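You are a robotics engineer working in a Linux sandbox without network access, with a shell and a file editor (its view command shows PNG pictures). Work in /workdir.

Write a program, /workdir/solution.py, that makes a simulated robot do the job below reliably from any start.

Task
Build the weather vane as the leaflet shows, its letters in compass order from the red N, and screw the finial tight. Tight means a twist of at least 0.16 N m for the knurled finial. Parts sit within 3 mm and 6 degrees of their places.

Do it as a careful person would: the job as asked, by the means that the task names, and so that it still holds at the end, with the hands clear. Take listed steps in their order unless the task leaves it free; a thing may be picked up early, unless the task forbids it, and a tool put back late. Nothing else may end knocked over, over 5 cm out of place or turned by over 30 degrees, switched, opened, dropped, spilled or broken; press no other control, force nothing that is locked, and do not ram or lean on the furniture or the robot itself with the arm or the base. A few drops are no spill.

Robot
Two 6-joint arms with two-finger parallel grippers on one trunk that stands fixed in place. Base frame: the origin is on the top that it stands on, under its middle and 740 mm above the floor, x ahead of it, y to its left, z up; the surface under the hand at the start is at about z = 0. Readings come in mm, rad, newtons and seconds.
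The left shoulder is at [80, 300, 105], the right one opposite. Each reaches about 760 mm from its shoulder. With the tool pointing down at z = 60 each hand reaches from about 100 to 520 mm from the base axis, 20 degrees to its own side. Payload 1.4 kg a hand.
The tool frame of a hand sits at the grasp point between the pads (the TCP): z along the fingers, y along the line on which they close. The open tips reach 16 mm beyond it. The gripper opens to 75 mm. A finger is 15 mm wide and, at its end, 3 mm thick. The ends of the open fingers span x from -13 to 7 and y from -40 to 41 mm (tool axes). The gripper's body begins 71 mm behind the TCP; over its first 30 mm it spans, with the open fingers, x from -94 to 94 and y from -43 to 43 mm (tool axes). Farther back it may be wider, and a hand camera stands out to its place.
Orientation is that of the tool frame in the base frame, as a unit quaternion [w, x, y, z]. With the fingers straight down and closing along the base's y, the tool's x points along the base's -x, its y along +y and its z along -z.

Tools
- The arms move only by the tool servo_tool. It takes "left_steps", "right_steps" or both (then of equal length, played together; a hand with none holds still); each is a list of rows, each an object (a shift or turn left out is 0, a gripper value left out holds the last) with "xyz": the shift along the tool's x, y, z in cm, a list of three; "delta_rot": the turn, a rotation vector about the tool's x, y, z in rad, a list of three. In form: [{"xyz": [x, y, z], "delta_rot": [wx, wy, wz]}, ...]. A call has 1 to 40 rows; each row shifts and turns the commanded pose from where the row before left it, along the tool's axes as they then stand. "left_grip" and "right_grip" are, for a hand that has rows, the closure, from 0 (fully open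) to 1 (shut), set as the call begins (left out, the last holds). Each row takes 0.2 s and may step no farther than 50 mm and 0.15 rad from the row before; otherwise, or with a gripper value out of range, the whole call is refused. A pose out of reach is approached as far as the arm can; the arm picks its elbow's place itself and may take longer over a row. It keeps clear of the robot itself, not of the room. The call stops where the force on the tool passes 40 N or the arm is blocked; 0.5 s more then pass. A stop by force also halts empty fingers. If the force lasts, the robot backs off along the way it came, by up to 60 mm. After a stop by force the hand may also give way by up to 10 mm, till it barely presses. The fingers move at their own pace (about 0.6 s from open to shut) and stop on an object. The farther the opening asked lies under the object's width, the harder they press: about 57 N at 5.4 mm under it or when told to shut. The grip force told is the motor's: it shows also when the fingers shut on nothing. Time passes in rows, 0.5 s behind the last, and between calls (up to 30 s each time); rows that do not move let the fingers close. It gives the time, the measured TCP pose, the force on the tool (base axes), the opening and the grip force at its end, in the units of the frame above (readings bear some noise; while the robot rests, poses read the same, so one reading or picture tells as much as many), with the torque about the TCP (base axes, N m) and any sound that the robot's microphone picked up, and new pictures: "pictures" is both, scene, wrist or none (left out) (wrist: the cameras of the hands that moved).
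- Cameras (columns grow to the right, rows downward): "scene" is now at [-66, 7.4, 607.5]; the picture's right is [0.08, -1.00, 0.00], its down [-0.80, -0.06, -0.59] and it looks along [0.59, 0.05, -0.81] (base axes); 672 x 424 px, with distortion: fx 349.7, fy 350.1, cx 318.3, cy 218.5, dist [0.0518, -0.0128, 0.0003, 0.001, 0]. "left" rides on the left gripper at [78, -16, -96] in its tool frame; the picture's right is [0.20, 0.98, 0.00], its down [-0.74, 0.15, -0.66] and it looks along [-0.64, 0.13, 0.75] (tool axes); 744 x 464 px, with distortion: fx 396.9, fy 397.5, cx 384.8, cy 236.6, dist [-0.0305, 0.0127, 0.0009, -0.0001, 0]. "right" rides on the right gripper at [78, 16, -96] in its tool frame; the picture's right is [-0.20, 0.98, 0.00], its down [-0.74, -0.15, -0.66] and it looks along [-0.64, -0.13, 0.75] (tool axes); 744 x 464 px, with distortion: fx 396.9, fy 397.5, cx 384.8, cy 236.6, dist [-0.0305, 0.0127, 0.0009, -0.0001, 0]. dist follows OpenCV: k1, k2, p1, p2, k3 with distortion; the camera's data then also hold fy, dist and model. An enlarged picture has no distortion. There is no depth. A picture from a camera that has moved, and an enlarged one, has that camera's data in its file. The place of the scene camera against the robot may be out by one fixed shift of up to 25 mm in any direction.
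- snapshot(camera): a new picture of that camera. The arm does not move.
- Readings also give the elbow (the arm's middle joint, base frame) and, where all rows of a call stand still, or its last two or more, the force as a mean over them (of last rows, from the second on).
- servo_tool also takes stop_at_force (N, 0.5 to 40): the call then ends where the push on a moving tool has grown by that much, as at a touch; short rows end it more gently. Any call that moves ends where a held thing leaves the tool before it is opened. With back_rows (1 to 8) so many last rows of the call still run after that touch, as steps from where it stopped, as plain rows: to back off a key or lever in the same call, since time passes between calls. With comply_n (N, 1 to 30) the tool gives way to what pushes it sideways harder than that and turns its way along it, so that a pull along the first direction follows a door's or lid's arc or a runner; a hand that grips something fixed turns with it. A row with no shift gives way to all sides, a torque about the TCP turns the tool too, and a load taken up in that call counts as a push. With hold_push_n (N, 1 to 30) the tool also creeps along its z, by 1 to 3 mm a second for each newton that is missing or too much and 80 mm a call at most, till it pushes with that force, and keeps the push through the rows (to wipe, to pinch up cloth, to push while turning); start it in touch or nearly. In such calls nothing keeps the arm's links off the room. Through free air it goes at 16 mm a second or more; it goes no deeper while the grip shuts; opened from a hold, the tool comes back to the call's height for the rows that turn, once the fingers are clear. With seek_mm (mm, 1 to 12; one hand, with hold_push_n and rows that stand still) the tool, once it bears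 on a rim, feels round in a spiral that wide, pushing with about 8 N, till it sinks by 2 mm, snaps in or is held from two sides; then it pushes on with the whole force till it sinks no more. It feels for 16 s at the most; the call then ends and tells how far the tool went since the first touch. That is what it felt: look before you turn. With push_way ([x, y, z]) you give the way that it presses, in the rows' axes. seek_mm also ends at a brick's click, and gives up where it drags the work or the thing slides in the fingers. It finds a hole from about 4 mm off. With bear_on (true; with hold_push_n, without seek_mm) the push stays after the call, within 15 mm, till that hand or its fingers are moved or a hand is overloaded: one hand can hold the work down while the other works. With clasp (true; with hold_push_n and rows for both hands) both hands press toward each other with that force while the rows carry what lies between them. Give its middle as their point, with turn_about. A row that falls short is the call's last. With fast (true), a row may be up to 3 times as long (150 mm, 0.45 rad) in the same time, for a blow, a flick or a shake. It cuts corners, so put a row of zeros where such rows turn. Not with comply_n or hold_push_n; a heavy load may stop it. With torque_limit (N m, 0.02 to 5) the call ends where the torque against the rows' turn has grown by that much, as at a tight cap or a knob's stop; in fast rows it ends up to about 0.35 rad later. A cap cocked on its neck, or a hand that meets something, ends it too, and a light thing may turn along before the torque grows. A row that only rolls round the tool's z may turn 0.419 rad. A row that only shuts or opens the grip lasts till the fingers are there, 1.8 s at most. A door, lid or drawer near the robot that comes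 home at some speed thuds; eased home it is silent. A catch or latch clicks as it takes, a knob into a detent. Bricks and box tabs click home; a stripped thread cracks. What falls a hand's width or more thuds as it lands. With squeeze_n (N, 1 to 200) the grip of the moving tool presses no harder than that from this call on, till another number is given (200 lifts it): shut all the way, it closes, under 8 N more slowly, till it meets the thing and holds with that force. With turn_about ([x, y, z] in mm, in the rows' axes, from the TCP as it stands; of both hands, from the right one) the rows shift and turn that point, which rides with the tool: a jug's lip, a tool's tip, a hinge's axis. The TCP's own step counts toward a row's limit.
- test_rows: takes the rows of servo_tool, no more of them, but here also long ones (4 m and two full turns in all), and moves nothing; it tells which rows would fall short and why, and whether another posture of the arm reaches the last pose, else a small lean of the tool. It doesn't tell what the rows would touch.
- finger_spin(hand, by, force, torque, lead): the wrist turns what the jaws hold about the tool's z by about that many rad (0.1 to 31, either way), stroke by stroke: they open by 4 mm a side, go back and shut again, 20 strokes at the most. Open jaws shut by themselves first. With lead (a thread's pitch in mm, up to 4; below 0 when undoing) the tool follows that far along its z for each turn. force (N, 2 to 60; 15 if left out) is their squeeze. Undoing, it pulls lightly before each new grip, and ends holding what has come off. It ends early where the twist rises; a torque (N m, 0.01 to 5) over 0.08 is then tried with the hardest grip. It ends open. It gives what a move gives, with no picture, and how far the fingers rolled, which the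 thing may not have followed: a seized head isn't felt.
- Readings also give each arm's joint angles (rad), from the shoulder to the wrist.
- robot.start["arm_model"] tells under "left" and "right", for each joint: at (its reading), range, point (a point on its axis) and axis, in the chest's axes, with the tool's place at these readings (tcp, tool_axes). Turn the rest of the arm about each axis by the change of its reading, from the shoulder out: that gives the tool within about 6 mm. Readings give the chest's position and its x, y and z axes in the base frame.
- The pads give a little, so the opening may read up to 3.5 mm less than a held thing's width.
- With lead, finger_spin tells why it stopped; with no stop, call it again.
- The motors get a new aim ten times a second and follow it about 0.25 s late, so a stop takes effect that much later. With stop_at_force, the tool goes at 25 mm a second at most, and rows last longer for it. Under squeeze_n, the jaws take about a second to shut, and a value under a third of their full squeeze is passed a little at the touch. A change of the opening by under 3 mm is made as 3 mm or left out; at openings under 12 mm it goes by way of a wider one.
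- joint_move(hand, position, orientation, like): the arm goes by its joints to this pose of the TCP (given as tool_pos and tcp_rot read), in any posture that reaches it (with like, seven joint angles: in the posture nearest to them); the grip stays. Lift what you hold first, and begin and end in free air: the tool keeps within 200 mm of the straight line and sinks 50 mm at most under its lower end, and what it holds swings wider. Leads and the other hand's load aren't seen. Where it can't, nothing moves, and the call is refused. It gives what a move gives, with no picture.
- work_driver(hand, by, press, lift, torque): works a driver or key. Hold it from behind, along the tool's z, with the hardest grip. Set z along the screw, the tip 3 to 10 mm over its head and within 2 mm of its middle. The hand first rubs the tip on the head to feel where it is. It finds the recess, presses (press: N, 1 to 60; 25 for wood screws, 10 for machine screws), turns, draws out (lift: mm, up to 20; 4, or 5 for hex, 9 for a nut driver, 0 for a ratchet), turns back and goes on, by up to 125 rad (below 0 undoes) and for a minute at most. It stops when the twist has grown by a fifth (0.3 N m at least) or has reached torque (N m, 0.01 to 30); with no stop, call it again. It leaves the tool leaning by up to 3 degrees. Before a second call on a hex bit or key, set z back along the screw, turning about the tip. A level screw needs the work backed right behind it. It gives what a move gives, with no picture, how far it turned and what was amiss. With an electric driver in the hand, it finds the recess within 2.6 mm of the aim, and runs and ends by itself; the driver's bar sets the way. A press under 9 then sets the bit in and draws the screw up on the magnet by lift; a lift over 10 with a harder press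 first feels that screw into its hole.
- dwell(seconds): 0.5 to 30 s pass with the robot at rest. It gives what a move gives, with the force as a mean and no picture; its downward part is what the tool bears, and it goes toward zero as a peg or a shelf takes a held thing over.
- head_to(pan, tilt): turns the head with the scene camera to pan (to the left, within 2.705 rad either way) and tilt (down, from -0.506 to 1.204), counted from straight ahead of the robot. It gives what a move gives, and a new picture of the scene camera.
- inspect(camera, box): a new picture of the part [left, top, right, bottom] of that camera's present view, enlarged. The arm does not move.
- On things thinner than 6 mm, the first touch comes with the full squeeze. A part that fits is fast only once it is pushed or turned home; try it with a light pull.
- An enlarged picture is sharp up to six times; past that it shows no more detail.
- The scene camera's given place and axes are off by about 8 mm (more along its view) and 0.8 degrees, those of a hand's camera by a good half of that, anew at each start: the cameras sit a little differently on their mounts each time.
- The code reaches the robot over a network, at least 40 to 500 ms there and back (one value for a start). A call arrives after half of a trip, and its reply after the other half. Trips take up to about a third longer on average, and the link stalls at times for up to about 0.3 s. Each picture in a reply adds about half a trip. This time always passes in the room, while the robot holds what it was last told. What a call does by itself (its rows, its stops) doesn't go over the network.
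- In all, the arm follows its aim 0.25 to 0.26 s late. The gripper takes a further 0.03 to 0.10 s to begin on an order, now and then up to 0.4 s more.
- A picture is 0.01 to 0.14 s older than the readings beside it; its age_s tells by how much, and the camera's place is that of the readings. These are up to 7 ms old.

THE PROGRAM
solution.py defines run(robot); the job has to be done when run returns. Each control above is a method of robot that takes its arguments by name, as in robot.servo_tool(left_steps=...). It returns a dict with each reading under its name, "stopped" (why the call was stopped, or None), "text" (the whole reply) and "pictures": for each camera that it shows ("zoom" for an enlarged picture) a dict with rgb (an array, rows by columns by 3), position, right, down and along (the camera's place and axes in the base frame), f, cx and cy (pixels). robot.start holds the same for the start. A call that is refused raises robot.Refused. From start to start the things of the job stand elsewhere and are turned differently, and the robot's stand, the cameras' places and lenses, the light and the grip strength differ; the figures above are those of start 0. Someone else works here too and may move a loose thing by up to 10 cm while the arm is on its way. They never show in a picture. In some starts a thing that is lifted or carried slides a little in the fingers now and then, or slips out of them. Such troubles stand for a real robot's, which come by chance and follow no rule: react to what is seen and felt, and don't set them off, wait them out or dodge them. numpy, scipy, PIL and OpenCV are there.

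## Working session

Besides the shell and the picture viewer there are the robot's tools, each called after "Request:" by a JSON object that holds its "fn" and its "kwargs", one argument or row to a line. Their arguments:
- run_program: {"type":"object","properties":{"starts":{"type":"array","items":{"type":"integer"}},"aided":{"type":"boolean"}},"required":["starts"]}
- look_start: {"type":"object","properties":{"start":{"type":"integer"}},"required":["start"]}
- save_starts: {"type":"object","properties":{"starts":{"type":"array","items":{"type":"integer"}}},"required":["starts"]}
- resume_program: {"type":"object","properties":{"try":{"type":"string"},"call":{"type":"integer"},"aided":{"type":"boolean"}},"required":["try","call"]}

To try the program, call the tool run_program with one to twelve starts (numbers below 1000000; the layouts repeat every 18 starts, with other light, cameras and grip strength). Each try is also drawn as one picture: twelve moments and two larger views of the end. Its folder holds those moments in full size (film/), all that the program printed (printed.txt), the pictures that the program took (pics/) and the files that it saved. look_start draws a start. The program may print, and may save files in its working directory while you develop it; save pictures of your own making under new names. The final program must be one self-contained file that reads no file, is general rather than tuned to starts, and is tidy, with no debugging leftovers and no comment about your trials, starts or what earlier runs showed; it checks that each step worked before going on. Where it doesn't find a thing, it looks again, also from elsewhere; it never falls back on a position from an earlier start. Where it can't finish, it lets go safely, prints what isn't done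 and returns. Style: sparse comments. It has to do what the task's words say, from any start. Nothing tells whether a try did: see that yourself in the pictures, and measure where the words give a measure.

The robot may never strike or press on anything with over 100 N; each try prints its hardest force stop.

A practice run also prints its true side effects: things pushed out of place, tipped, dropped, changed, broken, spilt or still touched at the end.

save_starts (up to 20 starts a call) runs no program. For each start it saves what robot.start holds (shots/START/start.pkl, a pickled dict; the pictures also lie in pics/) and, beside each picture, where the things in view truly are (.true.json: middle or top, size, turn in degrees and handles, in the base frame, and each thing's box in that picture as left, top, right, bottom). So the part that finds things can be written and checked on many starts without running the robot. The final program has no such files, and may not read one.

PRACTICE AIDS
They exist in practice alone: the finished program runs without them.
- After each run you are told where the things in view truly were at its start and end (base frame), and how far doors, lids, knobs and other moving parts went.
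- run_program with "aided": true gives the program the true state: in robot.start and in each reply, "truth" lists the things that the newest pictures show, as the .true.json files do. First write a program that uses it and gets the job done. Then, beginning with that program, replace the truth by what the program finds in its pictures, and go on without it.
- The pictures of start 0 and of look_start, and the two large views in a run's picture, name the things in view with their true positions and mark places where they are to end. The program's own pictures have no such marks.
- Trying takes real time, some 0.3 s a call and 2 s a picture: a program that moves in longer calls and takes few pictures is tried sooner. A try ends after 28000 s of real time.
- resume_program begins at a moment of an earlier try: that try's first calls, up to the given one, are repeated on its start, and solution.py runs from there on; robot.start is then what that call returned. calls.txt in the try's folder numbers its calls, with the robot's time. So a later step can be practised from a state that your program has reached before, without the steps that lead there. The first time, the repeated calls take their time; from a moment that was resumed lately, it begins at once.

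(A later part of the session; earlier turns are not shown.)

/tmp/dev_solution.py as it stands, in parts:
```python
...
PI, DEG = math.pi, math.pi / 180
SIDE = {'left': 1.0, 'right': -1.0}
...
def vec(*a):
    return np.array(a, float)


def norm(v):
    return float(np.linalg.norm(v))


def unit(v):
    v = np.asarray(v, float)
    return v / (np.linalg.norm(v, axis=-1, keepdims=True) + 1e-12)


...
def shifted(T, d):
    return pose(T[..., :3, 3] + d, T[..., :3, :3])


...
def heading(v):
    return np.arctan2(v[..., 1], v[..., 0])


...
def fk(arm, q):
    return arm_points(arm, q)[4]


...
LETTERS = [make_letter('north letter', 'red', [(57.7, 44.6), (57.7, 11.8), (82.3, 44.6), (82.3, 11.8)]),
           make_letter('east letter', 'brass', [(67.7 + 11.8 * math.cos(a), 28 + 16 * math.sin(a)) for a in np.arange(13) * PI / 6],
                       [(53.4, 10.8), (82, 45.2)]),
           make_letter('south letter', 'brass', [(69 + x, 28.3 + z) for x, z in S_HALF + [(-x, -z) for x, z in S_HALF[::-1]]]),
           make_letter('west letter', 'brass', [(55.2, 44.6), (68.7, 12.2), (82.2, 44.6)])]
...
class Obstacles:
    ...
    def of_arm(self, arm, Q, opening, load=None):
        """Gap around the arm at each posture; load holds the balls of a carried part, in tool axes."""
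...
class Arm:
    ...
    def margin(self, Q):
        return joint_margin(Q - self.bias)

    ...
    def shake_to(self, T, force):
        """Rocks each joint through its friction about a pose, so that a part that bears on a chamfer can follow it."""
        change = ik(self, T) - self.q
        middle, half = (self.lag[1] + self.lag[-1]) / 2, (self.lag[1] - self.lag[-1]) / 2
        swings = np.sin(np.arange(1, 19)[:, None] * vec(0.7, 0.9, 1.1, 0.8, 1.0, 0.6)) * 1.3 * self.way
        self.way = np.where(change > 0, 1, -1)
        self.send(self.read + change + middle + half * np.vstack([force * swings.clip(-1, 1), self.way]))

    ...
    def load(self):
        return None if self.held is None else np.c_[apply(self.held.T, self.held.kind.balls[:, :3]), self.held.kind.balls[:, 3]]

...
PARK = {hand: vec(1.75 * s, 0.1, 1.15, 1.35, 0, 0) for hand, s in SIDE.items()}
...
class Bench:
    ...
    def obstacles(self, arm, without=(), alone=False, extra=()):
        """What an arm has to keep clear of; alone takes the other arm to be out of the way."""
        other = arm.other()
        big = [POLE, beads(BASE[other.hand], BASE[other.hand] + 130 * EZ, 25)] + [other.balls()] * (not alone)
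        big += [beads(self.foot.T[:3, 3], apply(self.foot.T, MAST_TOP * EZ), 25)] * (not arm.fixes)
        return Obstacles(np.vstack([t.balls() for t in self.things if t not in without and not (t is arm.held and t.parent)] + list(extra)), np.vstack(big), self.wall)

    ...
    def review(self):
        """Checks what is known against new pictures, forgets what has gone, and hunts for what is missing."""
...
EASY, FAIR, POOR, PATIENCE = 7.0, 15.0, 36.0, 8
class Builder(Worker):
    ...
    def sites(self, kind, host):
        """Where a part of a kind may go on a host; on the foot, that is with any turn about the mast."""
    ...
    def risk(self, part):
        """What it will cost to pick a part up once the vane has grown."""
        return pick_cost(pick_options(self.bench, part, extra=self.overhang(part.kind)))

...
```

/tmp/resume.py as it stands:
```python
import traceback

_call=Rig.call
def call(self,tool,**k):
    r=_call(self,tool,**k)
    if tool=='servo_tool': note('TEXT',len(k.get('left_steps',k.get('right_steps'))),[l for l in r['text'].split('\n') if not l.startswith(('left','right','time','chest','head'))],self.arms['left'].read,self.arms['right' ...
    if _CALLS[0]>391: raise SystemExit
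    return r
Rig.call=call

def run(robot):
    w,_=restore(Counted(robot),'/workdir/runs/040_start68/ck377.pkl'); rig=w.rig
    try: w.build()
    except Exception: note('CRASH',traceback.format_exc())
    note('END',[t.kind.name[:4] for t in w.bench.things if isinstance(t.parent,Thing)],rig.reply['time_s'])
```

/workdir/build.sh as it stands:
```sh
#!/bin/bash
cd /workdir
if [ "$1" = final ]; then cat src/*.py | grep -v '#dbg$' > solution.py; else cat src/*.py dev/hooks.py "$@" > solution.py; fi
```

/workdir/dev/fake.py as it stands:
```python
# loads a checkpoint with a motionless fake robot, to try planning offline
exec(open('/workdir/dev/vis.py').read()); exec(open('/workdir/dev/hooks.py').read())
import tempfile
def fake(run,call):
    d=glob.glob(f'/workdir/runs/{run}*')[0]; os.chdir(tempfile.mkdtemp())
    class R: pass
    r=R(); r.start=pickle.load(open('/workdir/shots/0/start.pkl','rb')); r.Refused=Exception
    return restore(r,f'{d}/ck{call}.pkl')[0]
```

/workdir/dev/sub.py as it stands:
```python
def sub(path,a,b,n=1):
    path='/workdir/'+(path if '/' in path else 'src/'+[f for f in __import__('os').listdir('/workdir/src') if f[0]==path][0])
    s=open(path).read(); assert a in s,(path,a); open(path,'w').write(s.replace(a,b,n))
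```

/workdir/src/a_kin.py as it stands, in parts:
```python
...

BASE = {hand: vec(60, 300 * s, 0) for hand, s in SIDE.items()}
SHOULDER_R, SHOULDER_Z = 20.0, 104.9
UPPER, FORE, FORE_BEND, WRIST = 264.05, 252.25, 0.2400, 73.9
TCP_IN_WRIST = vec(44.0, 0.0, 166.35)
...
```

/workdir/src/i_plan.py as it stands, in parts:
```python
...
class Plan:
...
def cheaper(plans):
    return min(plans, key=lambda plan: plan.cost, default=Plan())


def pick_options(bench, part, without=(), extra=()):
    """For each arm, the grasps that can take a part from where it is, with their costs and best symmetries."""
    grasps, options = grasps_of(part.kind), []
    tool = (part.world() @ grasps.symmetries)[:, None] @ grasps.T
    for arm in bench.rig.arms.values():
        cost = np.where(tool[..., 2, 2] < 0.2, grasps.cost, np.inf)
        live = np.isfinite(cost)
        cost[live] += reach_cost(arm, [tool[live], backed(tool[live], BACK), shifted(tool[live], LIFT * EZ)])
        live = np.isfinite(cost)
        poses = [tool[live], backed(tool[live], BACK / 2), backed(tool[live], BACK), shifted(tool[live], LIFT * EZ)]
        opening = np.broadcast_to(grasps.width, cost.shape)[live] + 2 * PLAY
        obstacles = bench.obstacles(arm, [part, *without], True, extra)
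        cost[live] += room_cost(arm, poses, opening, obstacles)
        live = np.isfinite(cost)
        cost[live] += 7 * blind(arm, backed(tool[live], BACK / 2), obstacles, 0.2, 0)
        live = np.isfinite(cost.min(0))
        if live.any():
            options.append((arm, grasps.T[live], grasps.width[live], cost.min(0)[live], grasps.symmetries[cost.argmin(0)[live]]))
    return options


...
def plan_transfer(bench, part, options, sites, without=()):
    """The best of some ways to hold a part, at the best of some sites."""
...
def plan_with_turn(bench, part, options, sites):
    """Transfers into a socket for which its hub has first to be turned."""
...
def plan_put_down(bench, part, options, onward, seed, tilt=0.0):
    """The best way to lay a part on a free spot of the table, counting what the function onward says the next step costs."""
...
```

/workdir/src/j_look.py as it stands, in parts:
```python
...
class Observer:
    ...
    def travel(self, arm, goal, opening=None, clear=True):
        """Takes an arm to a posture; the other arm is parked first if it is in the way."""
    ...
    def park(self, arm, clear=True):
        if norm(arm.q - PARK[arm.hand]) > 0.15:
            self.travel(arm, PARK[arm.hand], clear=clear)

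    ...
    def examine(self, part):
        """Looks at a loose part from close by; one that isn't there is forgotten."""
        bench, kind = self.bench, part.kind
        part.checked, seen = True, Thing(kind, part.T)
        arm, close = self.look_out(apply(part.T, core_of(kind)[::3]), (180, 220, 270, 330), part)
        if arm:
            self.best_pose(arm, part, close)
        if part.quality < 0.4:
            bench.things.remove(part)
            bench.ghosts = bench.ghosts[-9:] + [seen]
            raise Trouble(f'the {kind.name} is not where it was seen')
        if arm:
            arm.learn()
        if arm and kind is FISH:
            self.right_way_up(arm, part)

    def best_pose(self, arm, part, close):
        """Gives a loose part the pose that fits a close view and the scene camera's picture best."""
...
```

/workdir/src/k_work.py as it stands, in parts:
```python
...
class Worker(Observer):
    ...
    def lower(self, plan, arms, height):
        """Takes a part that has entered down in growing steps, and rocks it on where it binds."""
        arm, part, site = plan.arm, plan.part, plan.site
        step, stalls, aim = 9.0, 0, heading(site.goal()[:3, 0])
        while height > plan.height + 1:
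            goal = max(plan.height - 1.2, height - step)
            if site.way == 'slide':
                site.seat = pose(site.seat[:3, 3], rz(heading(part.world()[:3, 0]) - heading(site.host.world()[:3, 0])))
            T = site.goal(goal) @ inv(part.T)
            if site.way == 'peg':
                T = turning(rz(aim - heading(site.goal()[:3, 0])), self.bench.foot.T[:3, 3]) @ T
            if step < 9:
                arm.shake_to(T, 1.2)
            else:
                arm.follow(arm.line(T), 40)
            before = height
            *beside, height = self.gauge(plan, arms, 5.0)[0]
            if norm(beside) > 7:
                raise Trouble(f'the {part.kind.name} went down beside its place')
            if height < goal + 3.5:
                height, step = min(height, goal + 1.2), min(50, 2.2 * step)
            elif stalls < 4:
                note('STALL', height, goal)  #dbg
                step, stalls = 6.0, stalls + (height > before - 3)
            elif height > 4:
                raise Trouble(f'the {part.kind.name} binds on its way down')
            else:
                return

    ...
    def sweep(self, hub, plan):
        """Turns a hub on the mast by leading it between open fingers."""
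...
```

View /tmp/m.png

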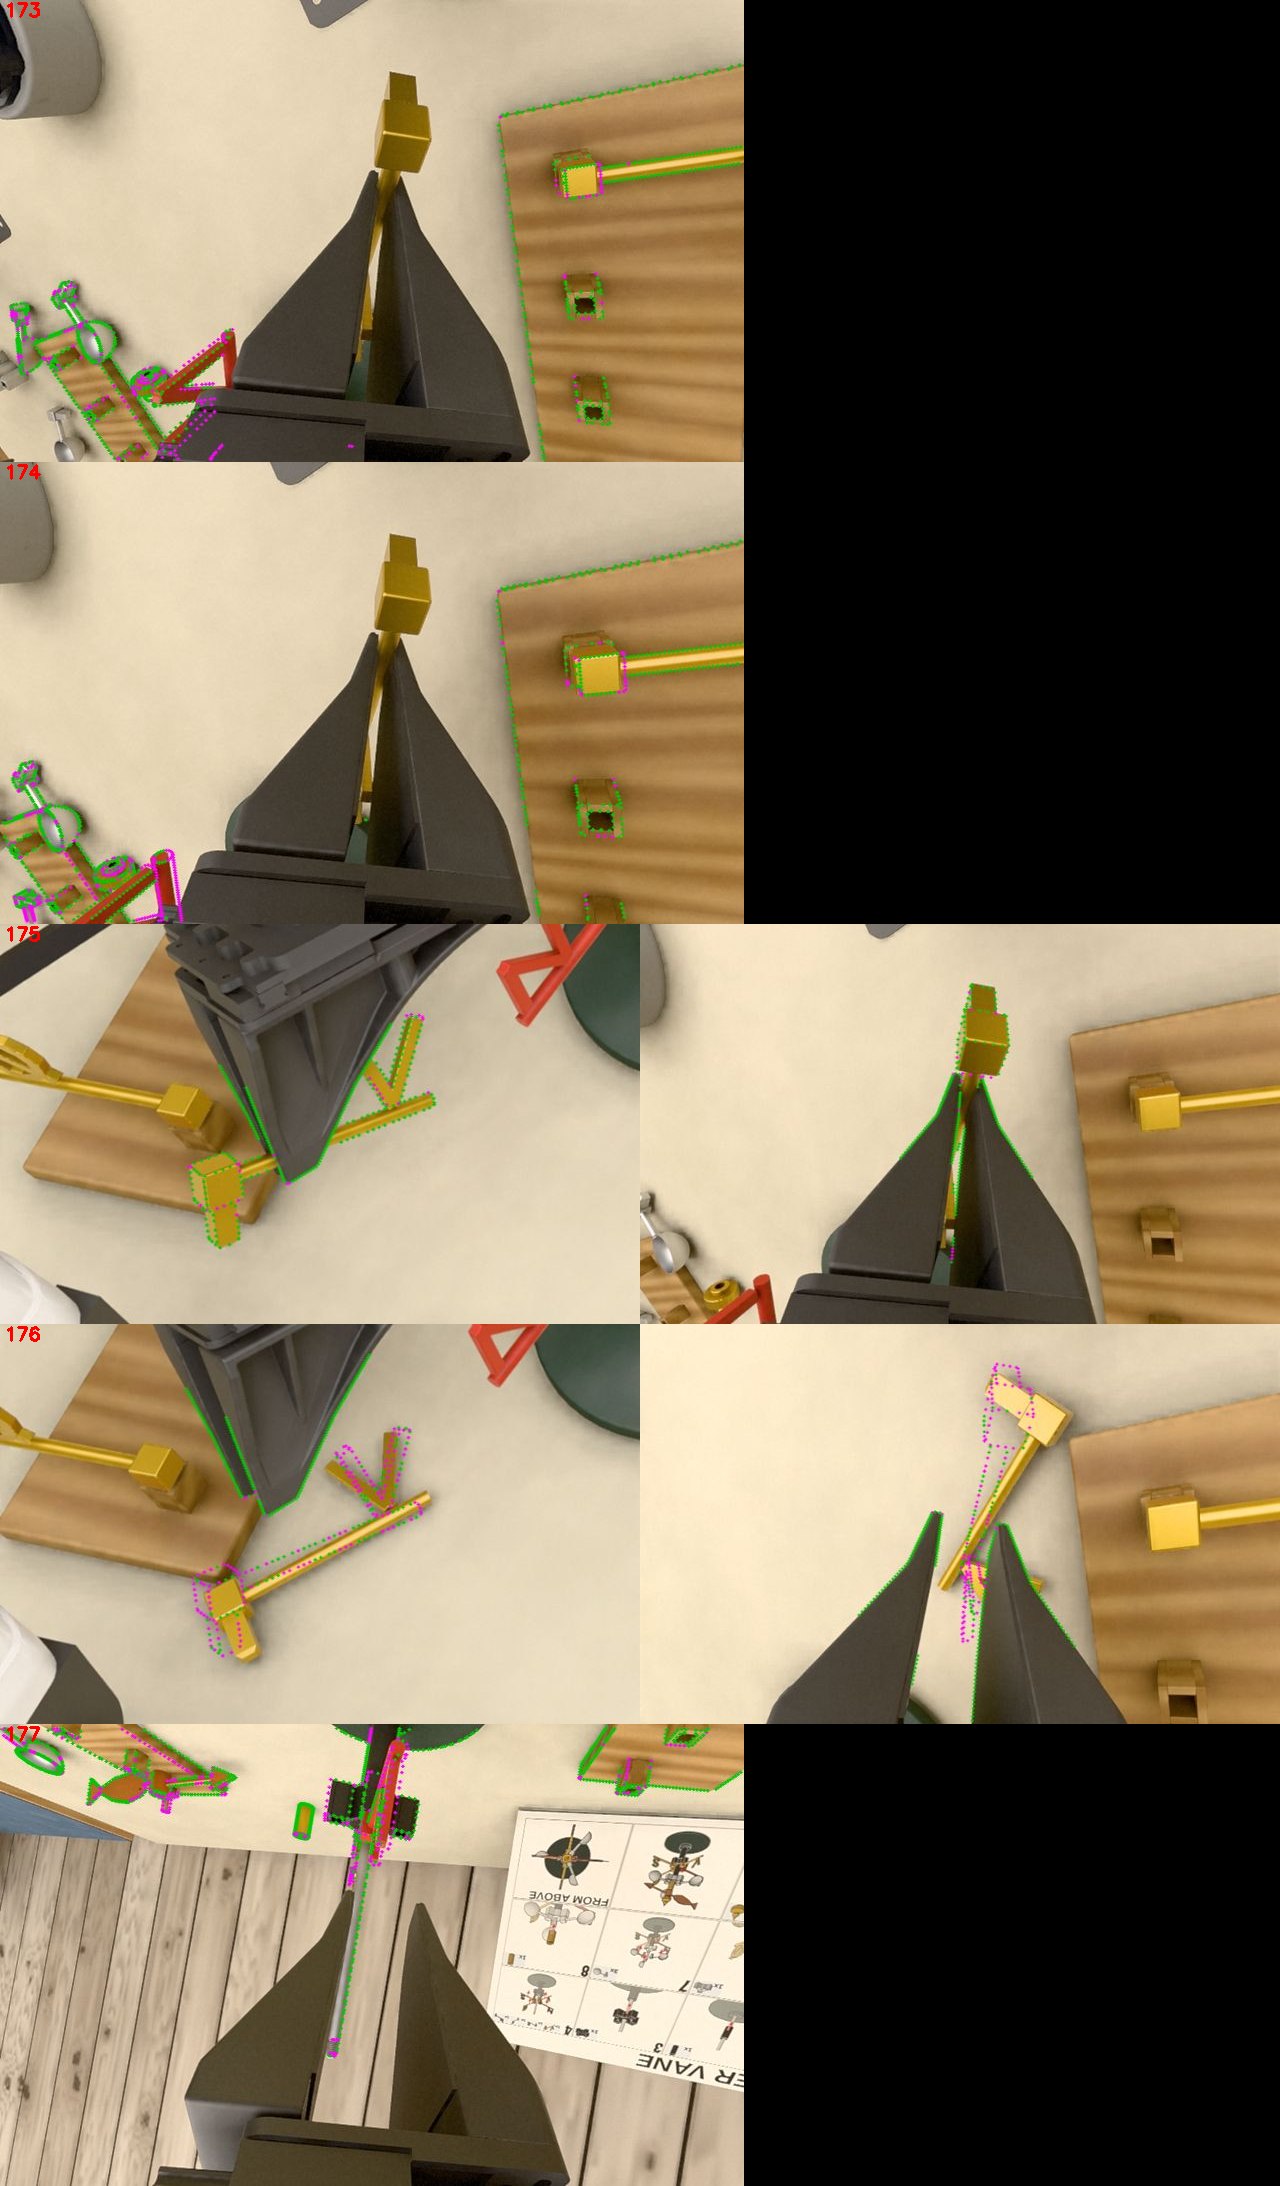

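```bash
cd /workdir; grep -n "def lay" -A26 src/k_work.py; grep -n "def advance" -A24 src/l_build.py; cat > /tmp/t.py <<'E'
exec(open('/workdir/dev/fake.py').read())
for ck in (471,510,529):
    w=fake('045_start103',ck)
    for t in w.bench.things:
        if t.kind is LETTERS[3]: print(ck,t.checked,t.disturbed,t.quality,t.parent,t.T.round(2))
E
python3 /tmp/t.py
```

```text
349:    def lay(self, plan):
350-        """Puts a held part down on the table, as it is thought to sit in the fingers if it can't be seen there."""
351-        arm, part, site = plan.arm, plan.part, plan.site
352-        self.arrive(arm, site.goal(site.entry + HOVER) @ inv(part.T), EZ)
353-        planned = part.T
354-        try:
355-            self.find_in_hand([arm])
356-        except Trouble:
357-            if arm.shut_past(arm.width):
358-                raise
359-        T = site.goal(0.3) @ inv(part.T)
360-        if apart(planned, part.T)[1] > 0.15 and self.bench.obstacles(arm).of_arm(arm, ik(arm, T[None]), arm.opening)[0] < 0 or reach_cost(arm, [T[None]], 0.01)[0] == np.inf:
361-            T = site.goal(0.3) @ inv(planned)
362-            T = shifted(T, (0.3 - apply(T @ part.T, part.solid.points)[:, 2].min()).clip(0) * EZ)
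363-        arm.come(T, -25 * EZ)
364-        self.let_go(arm, None, site.seat)
365-        views = self.views_of([arm], part.balls()[:, :3], 20)
366-        part.disturbed = True
367-        part.checked = self.measure([arm], views, [part], {part: STANDING if part.T[2, 2] > 0.9999 else LYING}, 9.0).support(part) > 0.55
368-        arm.learn()
369-
370-    def shove(self, plan):
371-        """Slides a part over the table with the finger tips; where it has got to is looked at afterwards."""
372-        arm, part = plan.arm, plan.part
373-        self.park(arm.other())
374-        self.approach(plan)
375-        part.T, part.checked, part.disturbed = plan.rest, False, True
138:    def advance(self):
139-        """Makes the next move; gives False when there is none left."""
140-        bench = self.bench
141-        host, kinds = self.due()
142-        for arm in self.arms.values():
143-            if arm.held:
144-                self.deliver(arm, host, kinds if arm.fumbles < 2 else [])
145-                return True
146-        if not kinds:
147-            return self.finish()
148-        for part in bench.on(None):
149-            if part.kind in PARTS and not part.checked:
150-                self.examine(part)
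151-                return True
152-        parts = [t for t in bench.on(None) if t.kind in kinds]
153-        if bench.missing(PARTS) and not (parts and self.searched):
154-            self.searched = True
155-            self.look_around()
156-            if not any(t.kind in kinds for t in bench.on(None)):
157-                raise Trouble(f'the {kinds[0].name} is not found')
158-            return True
159-        plan = host is not bench.foot and self.clearing(kinds) or self.choose(parts, host)
160-        if plan.cost == np.inf:
161-            for part in parts:
162-                part.checked, part.quality = False, part.quality - 0.2
471 True False 0.6653514967242132 None [[  0.21  -0.98  -0.01 271.79]
 [  0.98   0.21   0.04 288.43]
 [ -0.04  -0.02   1.    29.97]
 [  0.     0.     0.     1.  ]]
510 True True 0.6653514967242132 None [[  0.59   0.48   0.65 155.87]
 [ -0.65   0.75   0.04 265.49]
 [ -0.47  -0.45   0.76  30.85]
 [  0.     0.     0.     1.  ]]
529 True True 0.6653514967242132 None [[  0.59   0.48   0.65 155.87]
 [ -0.65   0.75   0.04 265.49]
 [ -0.47  -0.45   0.76  30.85]
 [  0.     0.     0.     1.  ]]
```

```bash
cd /workdir; cat > /tmp/t.py <<'E'
exec(open('/workdir/dev/fake.py').read())
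w=fake('045_start103',510)
for h,a in w.arms.items():
    print(h,fk(a,PARK[h])[:3,3].round(),fk(a,PARK[h])[:3,2].round(2))
print(w.bench.sight.corners,w.bench.wall)
a=w.arms['left']
for q in ([1.75,0.1,1.15,1.35,0,0],[1.5,-0.2,1.8,1.35,0,0],[1.5,-0.4,2.0,1.4,0,0],[1.4,-0.5,2.2,1.3,0,0],[1.3,-0.4,2.0,1.4,0,0]):
    q=vec(*q); T=fk(a,q); print(q,T[:3,3].round(),T[:3,2].round(2),a.margin(q).round(2),w.bench.obstacles(a,alone=True).of_arm(a,q[None],20.))
E
python3 /tmp/t.py; grep -h "held thing left" runs/0[34]*/log.txt | grep STOP | cut -c1-220; python3 - <<'E'
import cv2
im=cv2.imread('/workdir/runs/045_start103/film/11_4187s.png') if False else None
import glob
f=sorted(glob.glob('/workdir/runs/045_start103/film/*'))[-1]; im=cv2.imread(f); print(im.shape); cv2.imwrite('/tmp/m.png',im)
E
```

```text
left [ 11. 641. 273.] [-0.09  0.51 -0.86]
right [  11. -645.  275.] [-0.09 -0.51 -0.86]
(array([   0.  , -549.84]), array([703.  , 549.86])) 728.0
[1.75 0.1  1.15 1.35 0.   0.  ] [ 11. 641. 273.] [-0.09  0.51 -0.86] 0.24 [35.]
[ 1.5  -0.2   1.8   1.35  0.    0.  ] [ 88. 517. 172.] [ 0.01  0.19 -0.98] 0.24 [35.]
[ 1.5 -0.4  2.   1.4  0.   0. ] [ 83. 455. 156.] [ 0.01  0.14 -0.99] 0.19 [25.54]
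[ 1.4 -0.5  2.2  1.3  0.   0. ] [ 95. 433. 120.] [ 0.02  0.14 -0.99] 0.29 [3.22]
[ 1.3 -0.4  2.   1.4  0.   0. ] [114. 449. 156.] [ 0.04  0.14 -0.99] 0.19 [25.54]
1402s c981 i419 STOP stopped in row 10 (right hand): the held thing left the tool; the commanded pose is now the measured one [0.87 -0.37 2.42 -0.44 -0.8 1.6] [0.73 0.21 1.72 0.22 -0.39 0.58] (0.01 -0.06 0.02) 
1650s c1185 i491 STOP stopped in row 1 (right hand): the held thing left the tool; the commanded pose is now the measured one [1.16 -0.3 2.56 -0.45 0.22 1.65] [1.16 -0.33 2.55 -0.42 0.22 1.64] (-0.1 -0.04 -0.01) 
2077s c1548 i626 STOP stopped in row 6 (right hand): the held thing left the tool; the commanded pose is now the measured one [0.85 0.31 1.64 1.11 0.13 1.24] [0.86 0.34 1.64 1.12 0.13 1.25] (0.02 -0.07 -0.04) 
1732s c1001 i438 STOP stopped in row 1 (right hand): the held thing left the tool; the commanded pose is now the measured one [0.03 0.95 1 1.08 -0.34 1.97] [0.02 0.92 1 1.06 -0.37 1.96] (-0.09 0.03 0) 
1795s c942 i494 STOP stopped in row 5 (right hand): the held thing left the tool; the commanded pose is now the measured one [0.31 0.41 0.74 1.08 -0.11 -0.06] [0.8 -0.27 2.11 0.97 0.66 0.98] (0 -0.03 -0.03) ()
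1147s c598 i250 STOP stopped in row 6 (right hand): the held thing left the tool; the commanded pose is now the measured one [1.1 -0.23 1.47 1.12 -0.1 -0.06] [-0.21 -0.12 2.17 0.35 -0.21 -0.23] (0 -0.09 -0.01) ()
1343s c599 i355 STOP stopped in row 8 (right hand): the held thing left the tool; the commanded pose is now the measured one [1.35 0.32 2.41 -1.22 0.94 -1.61] [1.4 0.29 2.46 -1.25 1 -1.61] (-0.02 0 0.01) ()
2123s c998 i564 STOP stopped in row 3 (right hand): the held thing left the tool; the commanded pose is now the measured one [-0.04 0.25 2 0.82 0.01 -0.81] [-0.04 0.23 2 0.83 0.03 -0.82] (-0.03 0.05 0) ()
2162s c1321 i465 STOP stopped in row 15 (right hand): the held thing left the tool; the commanded pose is now the measured one [-0.5 0.33 1.78 1.16 -0.58 -0.63] [-0.08 0.06 1.9 0.86 -0.14 -0.77] (-0.01 0.01 -0.01) ()
668s c337 i112 STOP stopped in row 31 (left hand): the held thing left the tool; the commanded pose is now the measured one [-1.21 0.67 1.14 1.16 0.22 0.94] [-1.12 0.51 1.05 0.98 0.13 0.56] (-0.02 0.03 0.02) ()
1320s c708 i263 STOP stopped in row 9 (left hand): the held thing left the tool; the commanded pose is now the measured one [-0.93 -0.57 2.52 0.66 0.88 1.02] [-0.92 -0.55 2.54 0.63 0.89 1.02] (0.03 0.01 -0.01) ()
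498s c319 i98 STOP stopped in row 8 (right hand): the held thing left the tool; the commanded pose is now the measured one [0.62 0.64 1.15 1.2 0.05 0.16] [0.61 0.67 1.15 1.2 0.04 0.15] (0.07 0.01 0.04) ()
1765s c1206 i454 STOP stopped in row 9 (right hand): the held thing left the tool; the commanded pose is now the measured one [0.5 -0.26 2.39 1 0.45 -1.52] [0.51 -0.24 2.41 0.99 0.44 -1.51] (0.01 -0.01 0) ()
2294s c1302 i477 STOP stopped in row 9 (right hand): the held thing left the tool; the commanded pose is now the measured one [0.09 -0.34 2.4 1.19 0.75 1.66] [0.09 -0.32 2.42 1.18 0.74 1.67] (0.12 -0.03 -0.04) ()
470s c241 i78 STOP stopped in row 9 (left hand): the held thing left the tool; the commanded pose is now the measured one [-1.11 0.33 1.74 0.6 0.32 0.45] [-0.62 0.56 1.22 0.74 0.25 0.56] (-0.04 0 -0.02) ()
(400, 640, 3)
```

View /tmp/m.png

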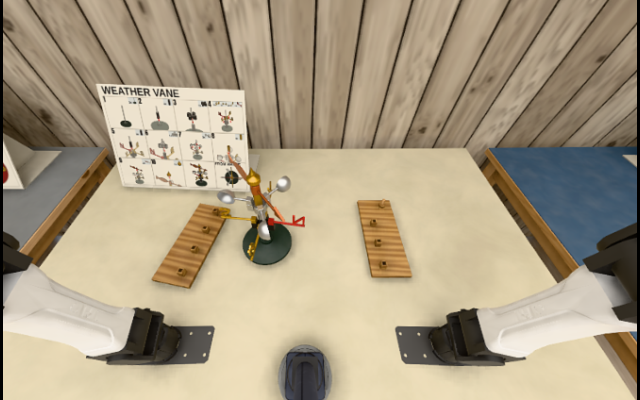

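```bash
cd /workdir; for r in runs/03[89]* runs/04[045]*; do grep -E " (PLAN|DELIVER|TROUBLE) " $r/log.txt | awk -v r=$r '{ if ($4=="DELIVER" && $5=="lay" && prev !~ / lay /) print r, $2, $6, "<-", prev; prev=$0 }' | cut -c6-150; done; sed -n 48,135p src/l_build.py; cat dev/res.sh
```

```text
038_start56 c776 22.1 <- 1365s c761 i327 TROUBLE the three-way hub does not go in
038_start56 c1295 23.1 <- 2219s c1279 i528 TROUBLE the foot is not where it was
038_start64 c767 20.4 <- 1406s c741 i305 PLAN wind cup left peg 10.8 6 0 0
038_start64 c797 19.8 <- 1448s c776 i316 PLAN wind cup left peg 9.07 6 0 0
038_start67 c346 4.66 <- 677s c328 i169 TROUBLE the south letter is not seen in the fingers
038_start67 c504 1.8 <- 1056s c486 i260 TROUBLE the four-way hub is not where it was
038_start67 c1208 25.5 <- 2489s c1184 i647 PLAN south letter right peg 19.6 6 0 0
038_start83 c907 19 <- 1585s c889 i376 TROUBLE the right arm did not get where it was sent: it is out of reach
039_start66 c654 21.6 <- 1070s c636 i259 PLAN wind cup right peg 10.4 41.6 0 0
039_start66 c1047 26.3 <- 1686s c1025 i396 PLAN wind cup left peg 12.1 6 0 0
039_start85 c457 8.89 <- 722s c432 i148 PLAN west letter left peg 11.5 6 0 0
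044_start78 c826 17.2 <- 1232s c802 i314 PLAN wind cup right peg 15.1 41.6 0 0
044_start81 c1076 0.19 <- 1772s c1057 i448 TROUBLE the fish pointer sits badly in the fingers
045_start103 c499 6.82 <- 970s c471 i157 PLAN west letter left peg 11.5 6 0 0
045_start103 c1726 15.3 <- 3184s c1708 i604 TROUBLE the foot is not where it was
045_start103 c1741 17.6 <- 3210s c1726 i605 TROUBLE the right arm has no room where it has to go
045_start84 c1140 19.6 <- 2022s c1118 i413 PLAN wind cup left peg 13.5 41.6 0 0
        return plan_transfer(bench, part, options, self.sites(kind, bench.foot), [*free, *without]).cost

    def next_cost(self, part):
        return min(self.onward_cost(part), 15 + pick_cost(pick_options(self.bench, part)))

    def risk(self, part):
        """What it will cost to pick a part up once the vane has grown."""
        return pick_cost(pick_options(self.bench, part, extra=self.overhang(part.kind)))

    def clearing(self, kinds):
        """The move, if any is needed, that takes a later part from where the growing vane would shut it in."""
        bench = self.bench
        for part in [t for t in bench.on(None) if t.kind in PARTS and t.kind not in kinds and t.clearings < 2]:
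            later = self.risk(part)
            options = pick_options(bench, part) if later > 5.5 else []
            if pick_cost(options) + 1.5 < later:
                plan = plan_put_down(bench, part, options, lambda: self.onward_cost(part, early=True), self.round)
                if plan.cost < np.inf:
                    return plan
        return None

    def choose(self, parts, host):
        """The best next move: straight to the vane, after a turn of the hub, by way of the table, clearing a neighbour, or a shove."""
        bench = self.bench
        options = {part: pick_options(bench, part) for part in parts}
        best = cheaper(plan_transfer(bench, part, options[part], self.sites(part.kind, host)) for part in parts)
        if best.cost > EASY and host is not bench.foot:
            plans = [plan for part in parts for plan in plan_with_turn(bench, part, options[part], self.sites(part.kind, host))]
            for plan in sorted(plans, key=lambda plan: plan.cost)[:8]:
                if plan.cost >= best.cost or not plan.turn:
                    break
                plan.sweep = self.choose_sweep(host, plan.turn)
                plan.cost += max(0.0, plan.sweep.cost - 8) / 2
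                best = cheaper([best, plan])
        for part in parts:
            if best.cost > FAIR:
                plan = plan_put_down(bench, part, options[part], lambda: self.onward_cost(part) + 3, self.round)
                best = cheaper([best, plan])
        for part in parts:
            near = [t for t in bench.on(None) if t.kind in PARTS and t.clearings < 3 and t not in parts and norm(t.middle() - part.middle()) < t.solid.radius + 110]
            for other in near if best.cost > FAIR else []:
                cost = self.onward_cost(part, [other])
                if cost + 5 < best.cost:
                    best = cheaper([best, plan_put_down(bench, other, pick_options(bench, other), lambda: cost + 3 + self.risk(other), self.round)])
        for part in parts:
            if part.shoves < 7 and (best.cost == np.inf or best.cost > POOR and pick_cost(options[part]) > POOR / 2):
                best = cheaper([best, plan_shove(bench, part, lambda: 10 + self.next_cost(part))])
        return best

    def choose_sweep(self, hub, turn):
        """Leads a hub through as much of a turn as a hand does well at once."""
        plans = [plan_sweep(self.bench, hub, turn / parts) for parts in (1, 1.5, 2, 3, 4.5) if parts == 1 or abs(turn / parts) > 0.3]
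        return min(plans, key=lambda plan: plan.cost + 5 * abs(turn / (plan.turn or 1e-6)))

    def begin(self):
        """Calibrates the hands' cameras, parks the arms and surveys the table."""
        for hand, arm in self.arms.items():
            arm.follow([vec(arm.q[0], -0.35, 1.7, 1.25, 0, 0)], 200)
            arm.sync(arm.order)
            arm.follow([vec(-0.3 * SIDE[hand], -0.2, 1.9, 1.3, 0, 0)], 200, learn=0.7)
            self.calibrate_camera(arm)
            arm.follow([vec(SIDE[hand], -0.3, 1.5, 1.3, 0, 0), PARK[hand]], 220, learn=0.7)
        self.rig.turn_head(0.0, 0.9)
        self.bench.survey()
        for arm in self.arms.values():
            self.calibrate_arm(arm)

    def deliver(self, arm, host, kinds, wish=None):
        """Takes a held part to the vane if it is due and can get there, and else to the table."""
        bench, part = self.bench, arm.held
        if bench.on(host) and host is not bench.foot:
            self.find_hub(host, [arm.other()])
        options = [(arm, inv(part.T)[None], vec(arm.width), vec(0), np.eye(4)[None])]
        if wish and wish.site.way == 'lay':
            plan = plan_transfer(bench, part, options, [wish.site])
        else:
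            plan = plan_transfer(bench, part, options, self.sites(part.kind, host)) if part.kind in kinds else Plan()
        if plan.cost > max(FAIR, wish.cost + 5 if wish else 0):
            plan = cheaper([plan, plan_put_down(bench, part, options, lambda: 8 + min(40, self.onward_cost(part, early=True)), self.round)])
        for tilt in (0.3, 0.7, 1.1, 1.5):
            if plan.cost == np.inf:
                plan = plan_put_down(bench, part, options, lambda: 0.0, self.round, tilt)
        if plan.cost == np.inf:
            raise Trouble(f'there is no place for the {part.kind.name}')
        note('DELIVER', plan.site.way, plan.cost, plan.height)  #dbg
        if plan.site.way == 'lay':
            self.lay(plan)
        else:
#!/bin/bash
# res.sh RUN CALL [extra python]: builds a solution that resumes from a checkpoint
d=$(ls -d /workdir/runs/$1*)
cat > /tmp/resume.py <<EOT
import traceback
$3
def run(robot):
    w,_=restore(Counted(robot),'$d/ck$2.pkl'); rig=w.rig
    try: ${4:-w.build()}
    except Exception: note('CRASH',traceback.format_exc())
    note('END',[t.kind.name[:4] for t in w.bench.things if isinstance(t.parent,Thing)],rig.reply['time_s'])
EOT
cd /workdir; ./build.sh /tmp/resume.py; python -c "import solution" && basename $d
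```

```bash
cd /workdir; python3 - <<'E'
exec(open('/workdir/dev/sub.py').read())
sub('l','''        if best.cost > EASY and host is not bench.foot:
            plans = [plan for part in parts for plan in plan_with_turn(bench, part, options[part], self.sites(part.kind, host))]
            for plan in sorted(plans, key=lambda plan: plan.cost)[:8]:
                if plan.cost >= best.cost or not plan.turn:
                    break
                plan.sweep = self.choose_sweep(host, plan.turn)
                plan.cost += max(0.0, plan.sweep.cost - 8) / 2
                best = cheaper([best, plan])
''','''        if best.cost > EASY and host is not bench.foot:
            best = self.turn_first(best, options, host)
''')
sub('l','''    def choose_sweep(self, hub, turn):''','''    def turn_first(self, best, options, hub):
        """The best plan so far, or a better one for which the hub is turned first."""
        plans = [plan for part in options for plan in plan_with_turn(self.bench, part, options[part], self.sites(part.kind, hub))]
        for plan in sorted(plans, key=lambda plan: plan.cost)[:8]:
            if plan.cost >= best.cost or not plan.turn:
                break
            plan.sweep = self.choose_sweep(hub, plan.turn)
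            plan.cost += max(0.0, plan.sweep.cost - 8) / 2
            best = cheaper([best, plan])
        return best

    def choose_sweep(self, hub, turn):''')
sub('l','''        """Takes a held part to the vane if it is due and can get there, and else to the table."""''','''        """Takes a held part to the vane if it is due and can get there, or has the other hand turn its hub, or lays it down."""''')
sub('l','''        if wish and wish.site.way == 'lay':
            plan = plan_transfer(bench, part, options, [wish.site])
        else:
            plan = plan_transfer(bench, part, options, self.sites(part.kind, host)) if part.kind in kinds else Plan()
        if plan.cost > max(FAIR, wish.cost + 5 if wish else 0):
''','''        plan, limit = Plan(), max(FAIR, wish.cost + 5 if wish else 0)
        if wish and wish.site.way == 'lay':
            plan = plan_transfer(bench, part, options, [wish.site])
        elif part.kind in kinds:
            plan = plan_transfer(bench, part, options, self.sites(part.kind, host))
            if plan.cost > limit and host is not bench.foot:
                plan = self.turn_first(plan, {part: options}, host)
        if plan.cost > limit:
''')
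sub('l','''plan_put_down(bench, part, options, lambda: 0.0, self.round, tilt)''','''plan_put_down(bench, part, options, lambda: min(20, self.risk(part)), self.round, tilt)''')
sub('l','''plan.site.way, plan.cost, plan.height)  #dbg
        if plan.site.way == 'lay':''','''plan.site.way, plan.cost, plan.height, plan.turn / DEG)  #dbg
        if plan.turn:
            self.sweep(host, plan.sweep)
        elif plan.site.way == 'lay':''')
sub('i','''    for arm in bench.rig.arms.values():
        fixed = bench.obstacles(arm, riders + [hub], alone=True)''','''    for arm in [a for a in bench.rig.arms.values() if a.held is None]:
        fixed = bench.obstacles(arm, riders + [hub], alone=True)''')
sub('h','''for hand, s in SIDE.items()}
BASES =''','''for hand, s in SIDE.items()}
WAITS = {hand: np.array([(a * s, -0.3, 1.75, 1.35, 0, roll) for roll in (0, 1, -1) for a in (1.3, 1.0)]) for hand, s in SIDE.items()}
BASES =''')
sub('j','''        if norm(arm.q - PARK[arm.hand]) > 0.15:
            self.travel(arm, PARK[arm.hand], clear=clear)''','''        """Takes an arm out to its side; what it holds stays over the table if there is room for it there."""
        goals = WAITS[arm.hand] if arm.held else np.zeros((0, 6))
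        goal = [*goals[self.bench.obstacles(arm, alone=True).of_arm(arm, goals, arm.opening, arm.load()) > 20], PARK[arm.hand]][0]
        if norm(arm.q - goal) > 0.15:
            self.travel(arm, goal, clear=clear)''')
sub('j','''        if arm:
            self.best_pose(arm, part, close)
''','''        if arm:
            self.best_pose(arm, part, close)
        elif part.disturbed:
            for each in self.arms.values():
                self.park(each)
            return bench.review()
''')
E
./build.sh; cat > /tmp/t.py <<'E'
exec(open('/workdir/dev/fake.py').read())
for run,ck in (('045_start103',132),('045_start103',1658),('045_start82',227),('045_start101',1047),('044_start81',1057),('045_start87',149)):
    w=fake(run,ck)
    for a in w.arms.values():
        if a.held:
            Q=WAITS[a.hand]; print(run,a.hand,a.held.kind.name,w.bench.obstacles(a,alone=True).of_arm(a,Q,a.opening,a.load()).round(),a.margin(Q).min().round(2), (fk(a,Q)@a.held.T)[:2,:3,3].round().tolist())
E
python3 /tmp/t.py; grep -n "def examine" -A24 src/j_look.py
```

```text
197:    def examine(self, part):
198-        """Looks at a loose part from close by; one that isn't there is forgotten."""
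199-        bench, kind = self.bench, part.kind
200-        part.checked, seen = True, Thing(kind, part.T)
201-        arm, close = self.look_out(apply(part.T, core_of(kind)[::3]), (180, 220, 270, 330), part)
202-        if arm:
203-            self.best_pose(arm, part, close)
204-        elif part.disturbed:
205-            for each in self.arms.values():
206-                self.park(each)
207-            return bench.review()
208-        if part.quality < 0.4:
209-            bench.things.remove(part)
210-            bench.ghosts = bench.ghosts[-9:] + [seen]
211-            raise Trouble(f'the {kind.name} is not where it was seen')
212-        if arm:
213-            arm.learn()
214-        if arm and kind is FISH:
215-            self.right_way_up(arm, part)
216-
217-    def best_pose(self, arm, part, close):
218-        """Gives a loose part the pose that fits a close view and the scene camera's picture best."""
219-        bench, kind = self.bench, part.kind
220-        others = [t for t in bench.things if t is not part and (t.parent or norm(t.middle() - part.middle()) < t.solid.radius + 160)]
221-        sights, starts = [close, bench.sight][:2 - part.disturbed], [part.T]Traceback (most recent call last):
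  File "/tmp/t.py", line 3, in <module>
    w=fake(run,ck)
  File "<string>", line 8, in fake
  File "<string>", line 45, in restore
FileNotFoundError: [Errno 2] No such file or directory: '/workdir/runs/045_start103/ck132.pkl'
```

```bash
cd /workdir; python3 - <<'E'
exec(open('/workdir/dev/sub.py').read())
sub('j','''        """Looks at a loose part from close by; one that isn't there is forgotten."""''','''        """Looks at a loose part from close by, or else with the scene camera; one that isn't there is forgotten."""''')
sub('j','''            return bench.review()
''','''            bench.review()
            return
''')
E
./build.sh; cat > /tmp/t.py <<'E'
exec(open('/workdir/dev/fake.py').read())
import re
for run in ('045_start103','045_start82','045_start101','044_start81','045_start87','045_start84','044_start76'):
  L=open(f'/workdir/runs/{run}/log.txt').read().split('\n')
  cks=sorted(int(re.findall(r'ck(\d+)',f)[0]) for f in glob.glob(f'/workdir/runs/{run}/ck*.pkl'))
  for l in L:
    if ' TROUBLE ' in l:
      c=int(l.split()[1][1:]); ck=next((k for k in cks if k>c),None)
      if not ck: continue
      w=fake(run,ck)
      for a in w.arms.values():
        if a.held:
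            Q=WAITS[a.hand]; print(run,ck,a.hand,a.held.kind.name,w.bench.obstacles(a,alone=True).of_arm(a,Q,a.opening,a.load()).round(),a.margin(Q).min().round(2), (fk(a,Q)@a.held.T)[:2,:3,3].round().tolist())
E
python3 /tmp/t.py
```

```text
045_start103 153 right long sleeve [35. 35. 35. 35. 35. 35.] 0.24 [[123.0, -487.0, 168.0], [175.0, -464.0, 168.0]]
045_start103 1677 right fish pointer [35. 35. 35. 35. 35. 35.] 0.24 [[122.0, -453.0, 200.0], [164.0, -432.0, 200.0]]
045_start103 1726 right fish pointer [35. 35. 35. 35. 35. 35.] 0.24 [[122.0, -453.0, 200.0], [164.0, -432.0, 200.0]]
045_start103 1741 right fish pointer [35. 35. 35. 35. 35. 35.] 0.24 [[122.0, -453.0, 200.0], [164.0, -432.0, 200.0]]
045_start82 247 right four-way hub [35. 35. 35. 35. 35. 35.] 0.17 [[117.0, -527.0, 174.0], [181.0, -498.0, 174.0]]
045_start82 975 left wind cup [35. 35. 35. 35. 35. 35.] 0.25 [[114.0, 489.0, 182.0], [168.0, 467.0, 182.0]]
045_start101 1066 right brass sleeve [35. 35. 35. 35. 35. 35.] 0.26 [[127.0, -503.0, 169.0], [184.0, -478.0, 169.0]]
044_start81 1076 right fish pointer [35. 35. 35. 35. 35. 35.] 0.22 [[131.0, -489.0, 200.0], [182.0, -461.0, 200.0]]
045_start87 169 right long sleeve [35. 35. 35. 35. 35. 35.] 0.18 [[110.0, -483.0, 166.0], [163.0, -460.0, 166.0]]
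044_start76 174 right long sleeve [35. 35. 35. 35. 35. 35.] 0.18 [[111.0, -490.0, 161.0], [164.0, -466.0, 161.0]]
```

```bash
cd /workdir; python3 - <<'E'
exec(open('/workdir/dev/sub.py').read())
sub('h','''WAITS = {hand: np.array([(a * s, -0.3, 1.75, 1.35, 0, roll) for roll in (0, 1, -1) for a in (1.3, 1.0)]) for hand, s in SIDE.items()}''','''WAIT = {hand: vec(1.25 * s, -0.3, 1.75, 1.35, 0, 0) for hand, s in SIDE.items()}''')
sub('j','''        goals = WAITS[arm.hand] if arm.held else np.zeros((0, 6))
        goal = [*goals[self.bench.obstacles(arm, alone=True).of_arm(arm, goals, arm.opening, arm.load()) > 20], PARK[arm.hand]][0]
''','''        goal = WAIT[arm.hand]
        if not arm.held or self.bench.obstacles(arm, alone=True).of_arm(arm, goal[None], arm.opening, arm.load())[0] < 20:
            goal = PARK[arm.hand]
''')
sub('k','''        step, stalls, aim = 9.0, 0, heading(site.goal()[:3, 0])''','''        step, stalls, aim, nudge = 9.0, 0, heading(site.goal()[:3, 0]), np.zeros(3)''')
sub('k','''                arm.shake_to(T, 1.2)''','''                arm.shake_to(shifted(T, nudge), 1.2)''')
sub('k','''                step, stalls = 6.0, stalls + (height > before - 3)
''','''                step, stalls = 6.0, stalls + (height > before - 3)
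                nudge = -min(stalls, 3) * (site.way == 'slide') * unit(site.goal()[:3, :2] @ beside)
''')
E
grep -n "def lower" -A32 src/k_work.py | tail -14; ls runs/045_start103/ck*.pkl | sed 's/.*ck//;s/.pkl//' | sort -n | head -12 | tr '\n' ' '; grep -E " PLAN " runs/045_start103/log.txt | head -2; grep -E " PLAN " runs/045_start82/log.txt | head -3; grep -c STALL runs/04[045]*/log.txt | tr '\n' ' '
```

```text
294-            if height < goal + 3.5:
295-                height, step = min(height, goal + 1.2), min(50, 2.2 * step)
296-            elif stalls < 4:
297-                note('STALL', height, goal)  #dbg
298-                step, stalls = 6.0, stalls + (height > before - 3)
299-                nudge = -min(stalls, 3) * (site.way == 'slide') * unit(site.goal()[:3, :2] @ beside)
300-            elif height > 4:
301-                raise Trouble(f'the {part.kind.name} binds on its way down')
302-            else:
303-                return
304-
305-    def start_thread(self, plan, arms):
306-        """Gives the finial its first turn, and takes that back unless it is then seen to be on the mast; gives its height."""
307-        self.twist(plan.arm, FIRST_STROKE, 1.5)
45 49 52 55 58 62 153 220 297 329 389 408 222s c62 i15 PLAN long sleeve right slide 7.39 18 0 0
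495s c220 i56 PLAN four-way hub right slide 11.8 14.6 0 0
194s c57 i15 PLAN long sleeve right slide 7.39 18 0 0
324s c135 i49 PLAN four-way hub left lay 16.7 14.6 0 0
364s c158 i56 PLAN four-way hub right slide 9.97 14.6 0 0
runs/040_start68/log.txt:4 runs/040_start71/log.txt:4 runs/040_start72/log.txt:2 runs/040_start73/log.txt:2 runs/040_start74/log.txt:8 runs/040_start77/log.txt:10 runs/044_start75/log.txt:4 runs/044_start76/log.txt:12 runs/044_start78/log.txt:6 runs/044_start79/log.txt:6 runs/044_start80/log.txt:12 runs/044_start81/log.txt:1 runs/045_start101/log.txt:7 runs/045_start103/log.txt:6 runs/045_start82/log.txt:8 runs/045_start84/log.txt:2 runs/045_start87/log.txt:12 runs/045_start88/log.txt:6 
```

```bash
cd /workdir; dev/res.sh 045_start103 62 "" "w.advance()"
```

```text
045_start103
```

Request:
{"fn": "resume_program", "kwargs": {
  "try": "045_start103",
  "call": 62
}}

```text
start 103: the program ran to its end; ended at 303 s after 87 calls; force stops 0; side effects: none; picture: runs/046_start103/film.png
truly, at the start (base frame, mm): weather vane foot middle [305.0, 104.0, 126.0], turned 108.0 degrees; long sleeve middle [421.0, 115.0, 25.0], turned -39.0 degrees; four-way hub middle [147.0, 38.0, 11.0], turned 10.0 degrees; north letter middle [341.0, 309.0, 44.0], turned 77.0 degrees; east letter middle [216.0, 337.0, 44.0], turned 77.0 degrees; south letter middle [403.0, 294.0, 44.0], turned 77.0 degrees; west letter middle [279.0, 323.0, 44.0], turned 77.0 degrees; three-way hub middle [228.0, -394.0, 11.0], turned 180.0 degrees; wind cup middle [205.0, -152.0, 9.0], turned 26.0 degrees; wind cup middle [200.0, -275.0, 11.0], turned -33.0 degrees; wind cup middle [339.0, -349.0, 9.0], turned -13.0 degrees; brass sleeve middle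 [512.0, -89.0, 20.0], turned 6.0 degrees; copper fish pointer middle [401.0, -219.0, 26.0], turned 90.0 degrees; knurled finial middle [529.0, 62.0, 14.0], turned -40.0 degrees; letter rack middle [305.0, 297.0, 16.0], turned 77.0 degrees; wind cup rack middle [331.0, -220.0, 22.0], turned -89.0 degrees
truly, at the end (base frame, mm): weather vane foot middle [305.0, 104.0, 126.0], turned 108.0 degrees; long sleeve middle [306.0, 104.0, 55.0], turned -63.0 degrees; four-way hub middle [147.0, 38.0, 11.0], turned 10.0 degrees; north letter middle [341.0, 309.0, 44.0], turned 77.0 degrees; east letter middle [216.0, 337.0, 44.0], turned 77.0 degrees; south letter middle [403.0, 294.0, 44.0], turned 77.0 degrees; west letter middle [279.0, 323.0, 44.0], turned 77.0 degrees; long sleeve middle [262.0, 452.0, 25.0], turned -23.0 degrees; three-way hub middle [228.0, -394.0, 11.0], turned 180.0 degrees; wind cup middle [205.0, -152.0, 9.0], turned 26.0 degrees; wind cup middle [200.0, -275.0, 11.0], turned -33.0 degrees; wind cup middle [339.0, -349.0, 9.0], turned -13.0 degrees; knurled finial middle [529.0, 62.0, 14.0], turned -40.0 degrees; letter rack middle [305.0, 297.0, 16.0], turned 77.0 degrees; wind cup rack middle [331.0, -220.0, 22.0], turned -89.0 degrees; leaflet middle [605.0, 383.0, 133.0], turned -93.0 degrees
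```

```bash
cd /workdir; r=$(ls -d runs/* | tail -1); echo $r; grep -vE " (measure|review|CHECKPOINT|turn) " $r/log.txt | cut -c1-150 | tail -24; dev/res.sh 045_start82 158 "" "w.advance()"
```

```text
runs/046_start103
28s c80 i6 post left 3 4.9
33s c83 i6 locate right 0 0 0 [0 0]
36s c85 i7 plant foot (0.95) 715.6 [-0.19 0.02] 0
39s c88 i8 off [-0.8 -1.13 6.73] [-0.45 -3.19 0.02]
45s c92 i9 off [-0.04 -1.5 4.72] [0.17 -0.03 0.75]
51s c96 i10 off [-0.3 -1.21 4.57] [-0.3 0.36 0.72]
58s c100 i11 off [0.05 1.28 4.03] [-0.08 0.29 0.78]
64s c104 i12 off [0.68 -0.07 5.34] [0.43 -0.33 -0.2]
69s c108 i13 off [0.47 -0.34 -6.81] [0.51 -0.16 0.77]
75s c112 i14 off [-0.5 -0.42 -10.9] [0.55 0.8 0.8]
75s c112 i14 STALL 211.1 206.2
83s c116 i15 off [-0.86 0.12 -10.9] [0.47 0.75 -1.13]
83s c116 i15 STALL 211.1 205.1
92s c120 i16 off [-0.75 -0.27 -10.8] [0.13 0.02 1.44]
92s c120 i16 STALL 211.2 205.1
99s c124 i17 off [0.55 0.17 -20.6] [0.2 -0.92 -1]
105s c128 i18 off [-0.41 0.18 -34.8] [0.06 -0.55 -1.57]
112s c132 i19 off [-0.21 -0.24 -62.4] [-0.05 0.08 0.62]
118s c136 i20 off [-0.48 -0.06 -116.7] [-0.14 -0.04 0.71]
125s c140 i23 off [-0.07 -0.12 -171.3] [-0.15 -0.48 0.17]
132s c144 i24 off [-0.45 0.29 -222.3] [-0.08 1.09 -0.21]
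134s c145 i24 back (5.7 5.31 4.39 4.27 3.8 3.54 3.16)
138s c149 i25 seated long sleeve 0.85 [-0.07 0.04 -0.07] [-0.11 -0.44 3.23]
138s c149 i25 END (long) 301.2
045_start82
```

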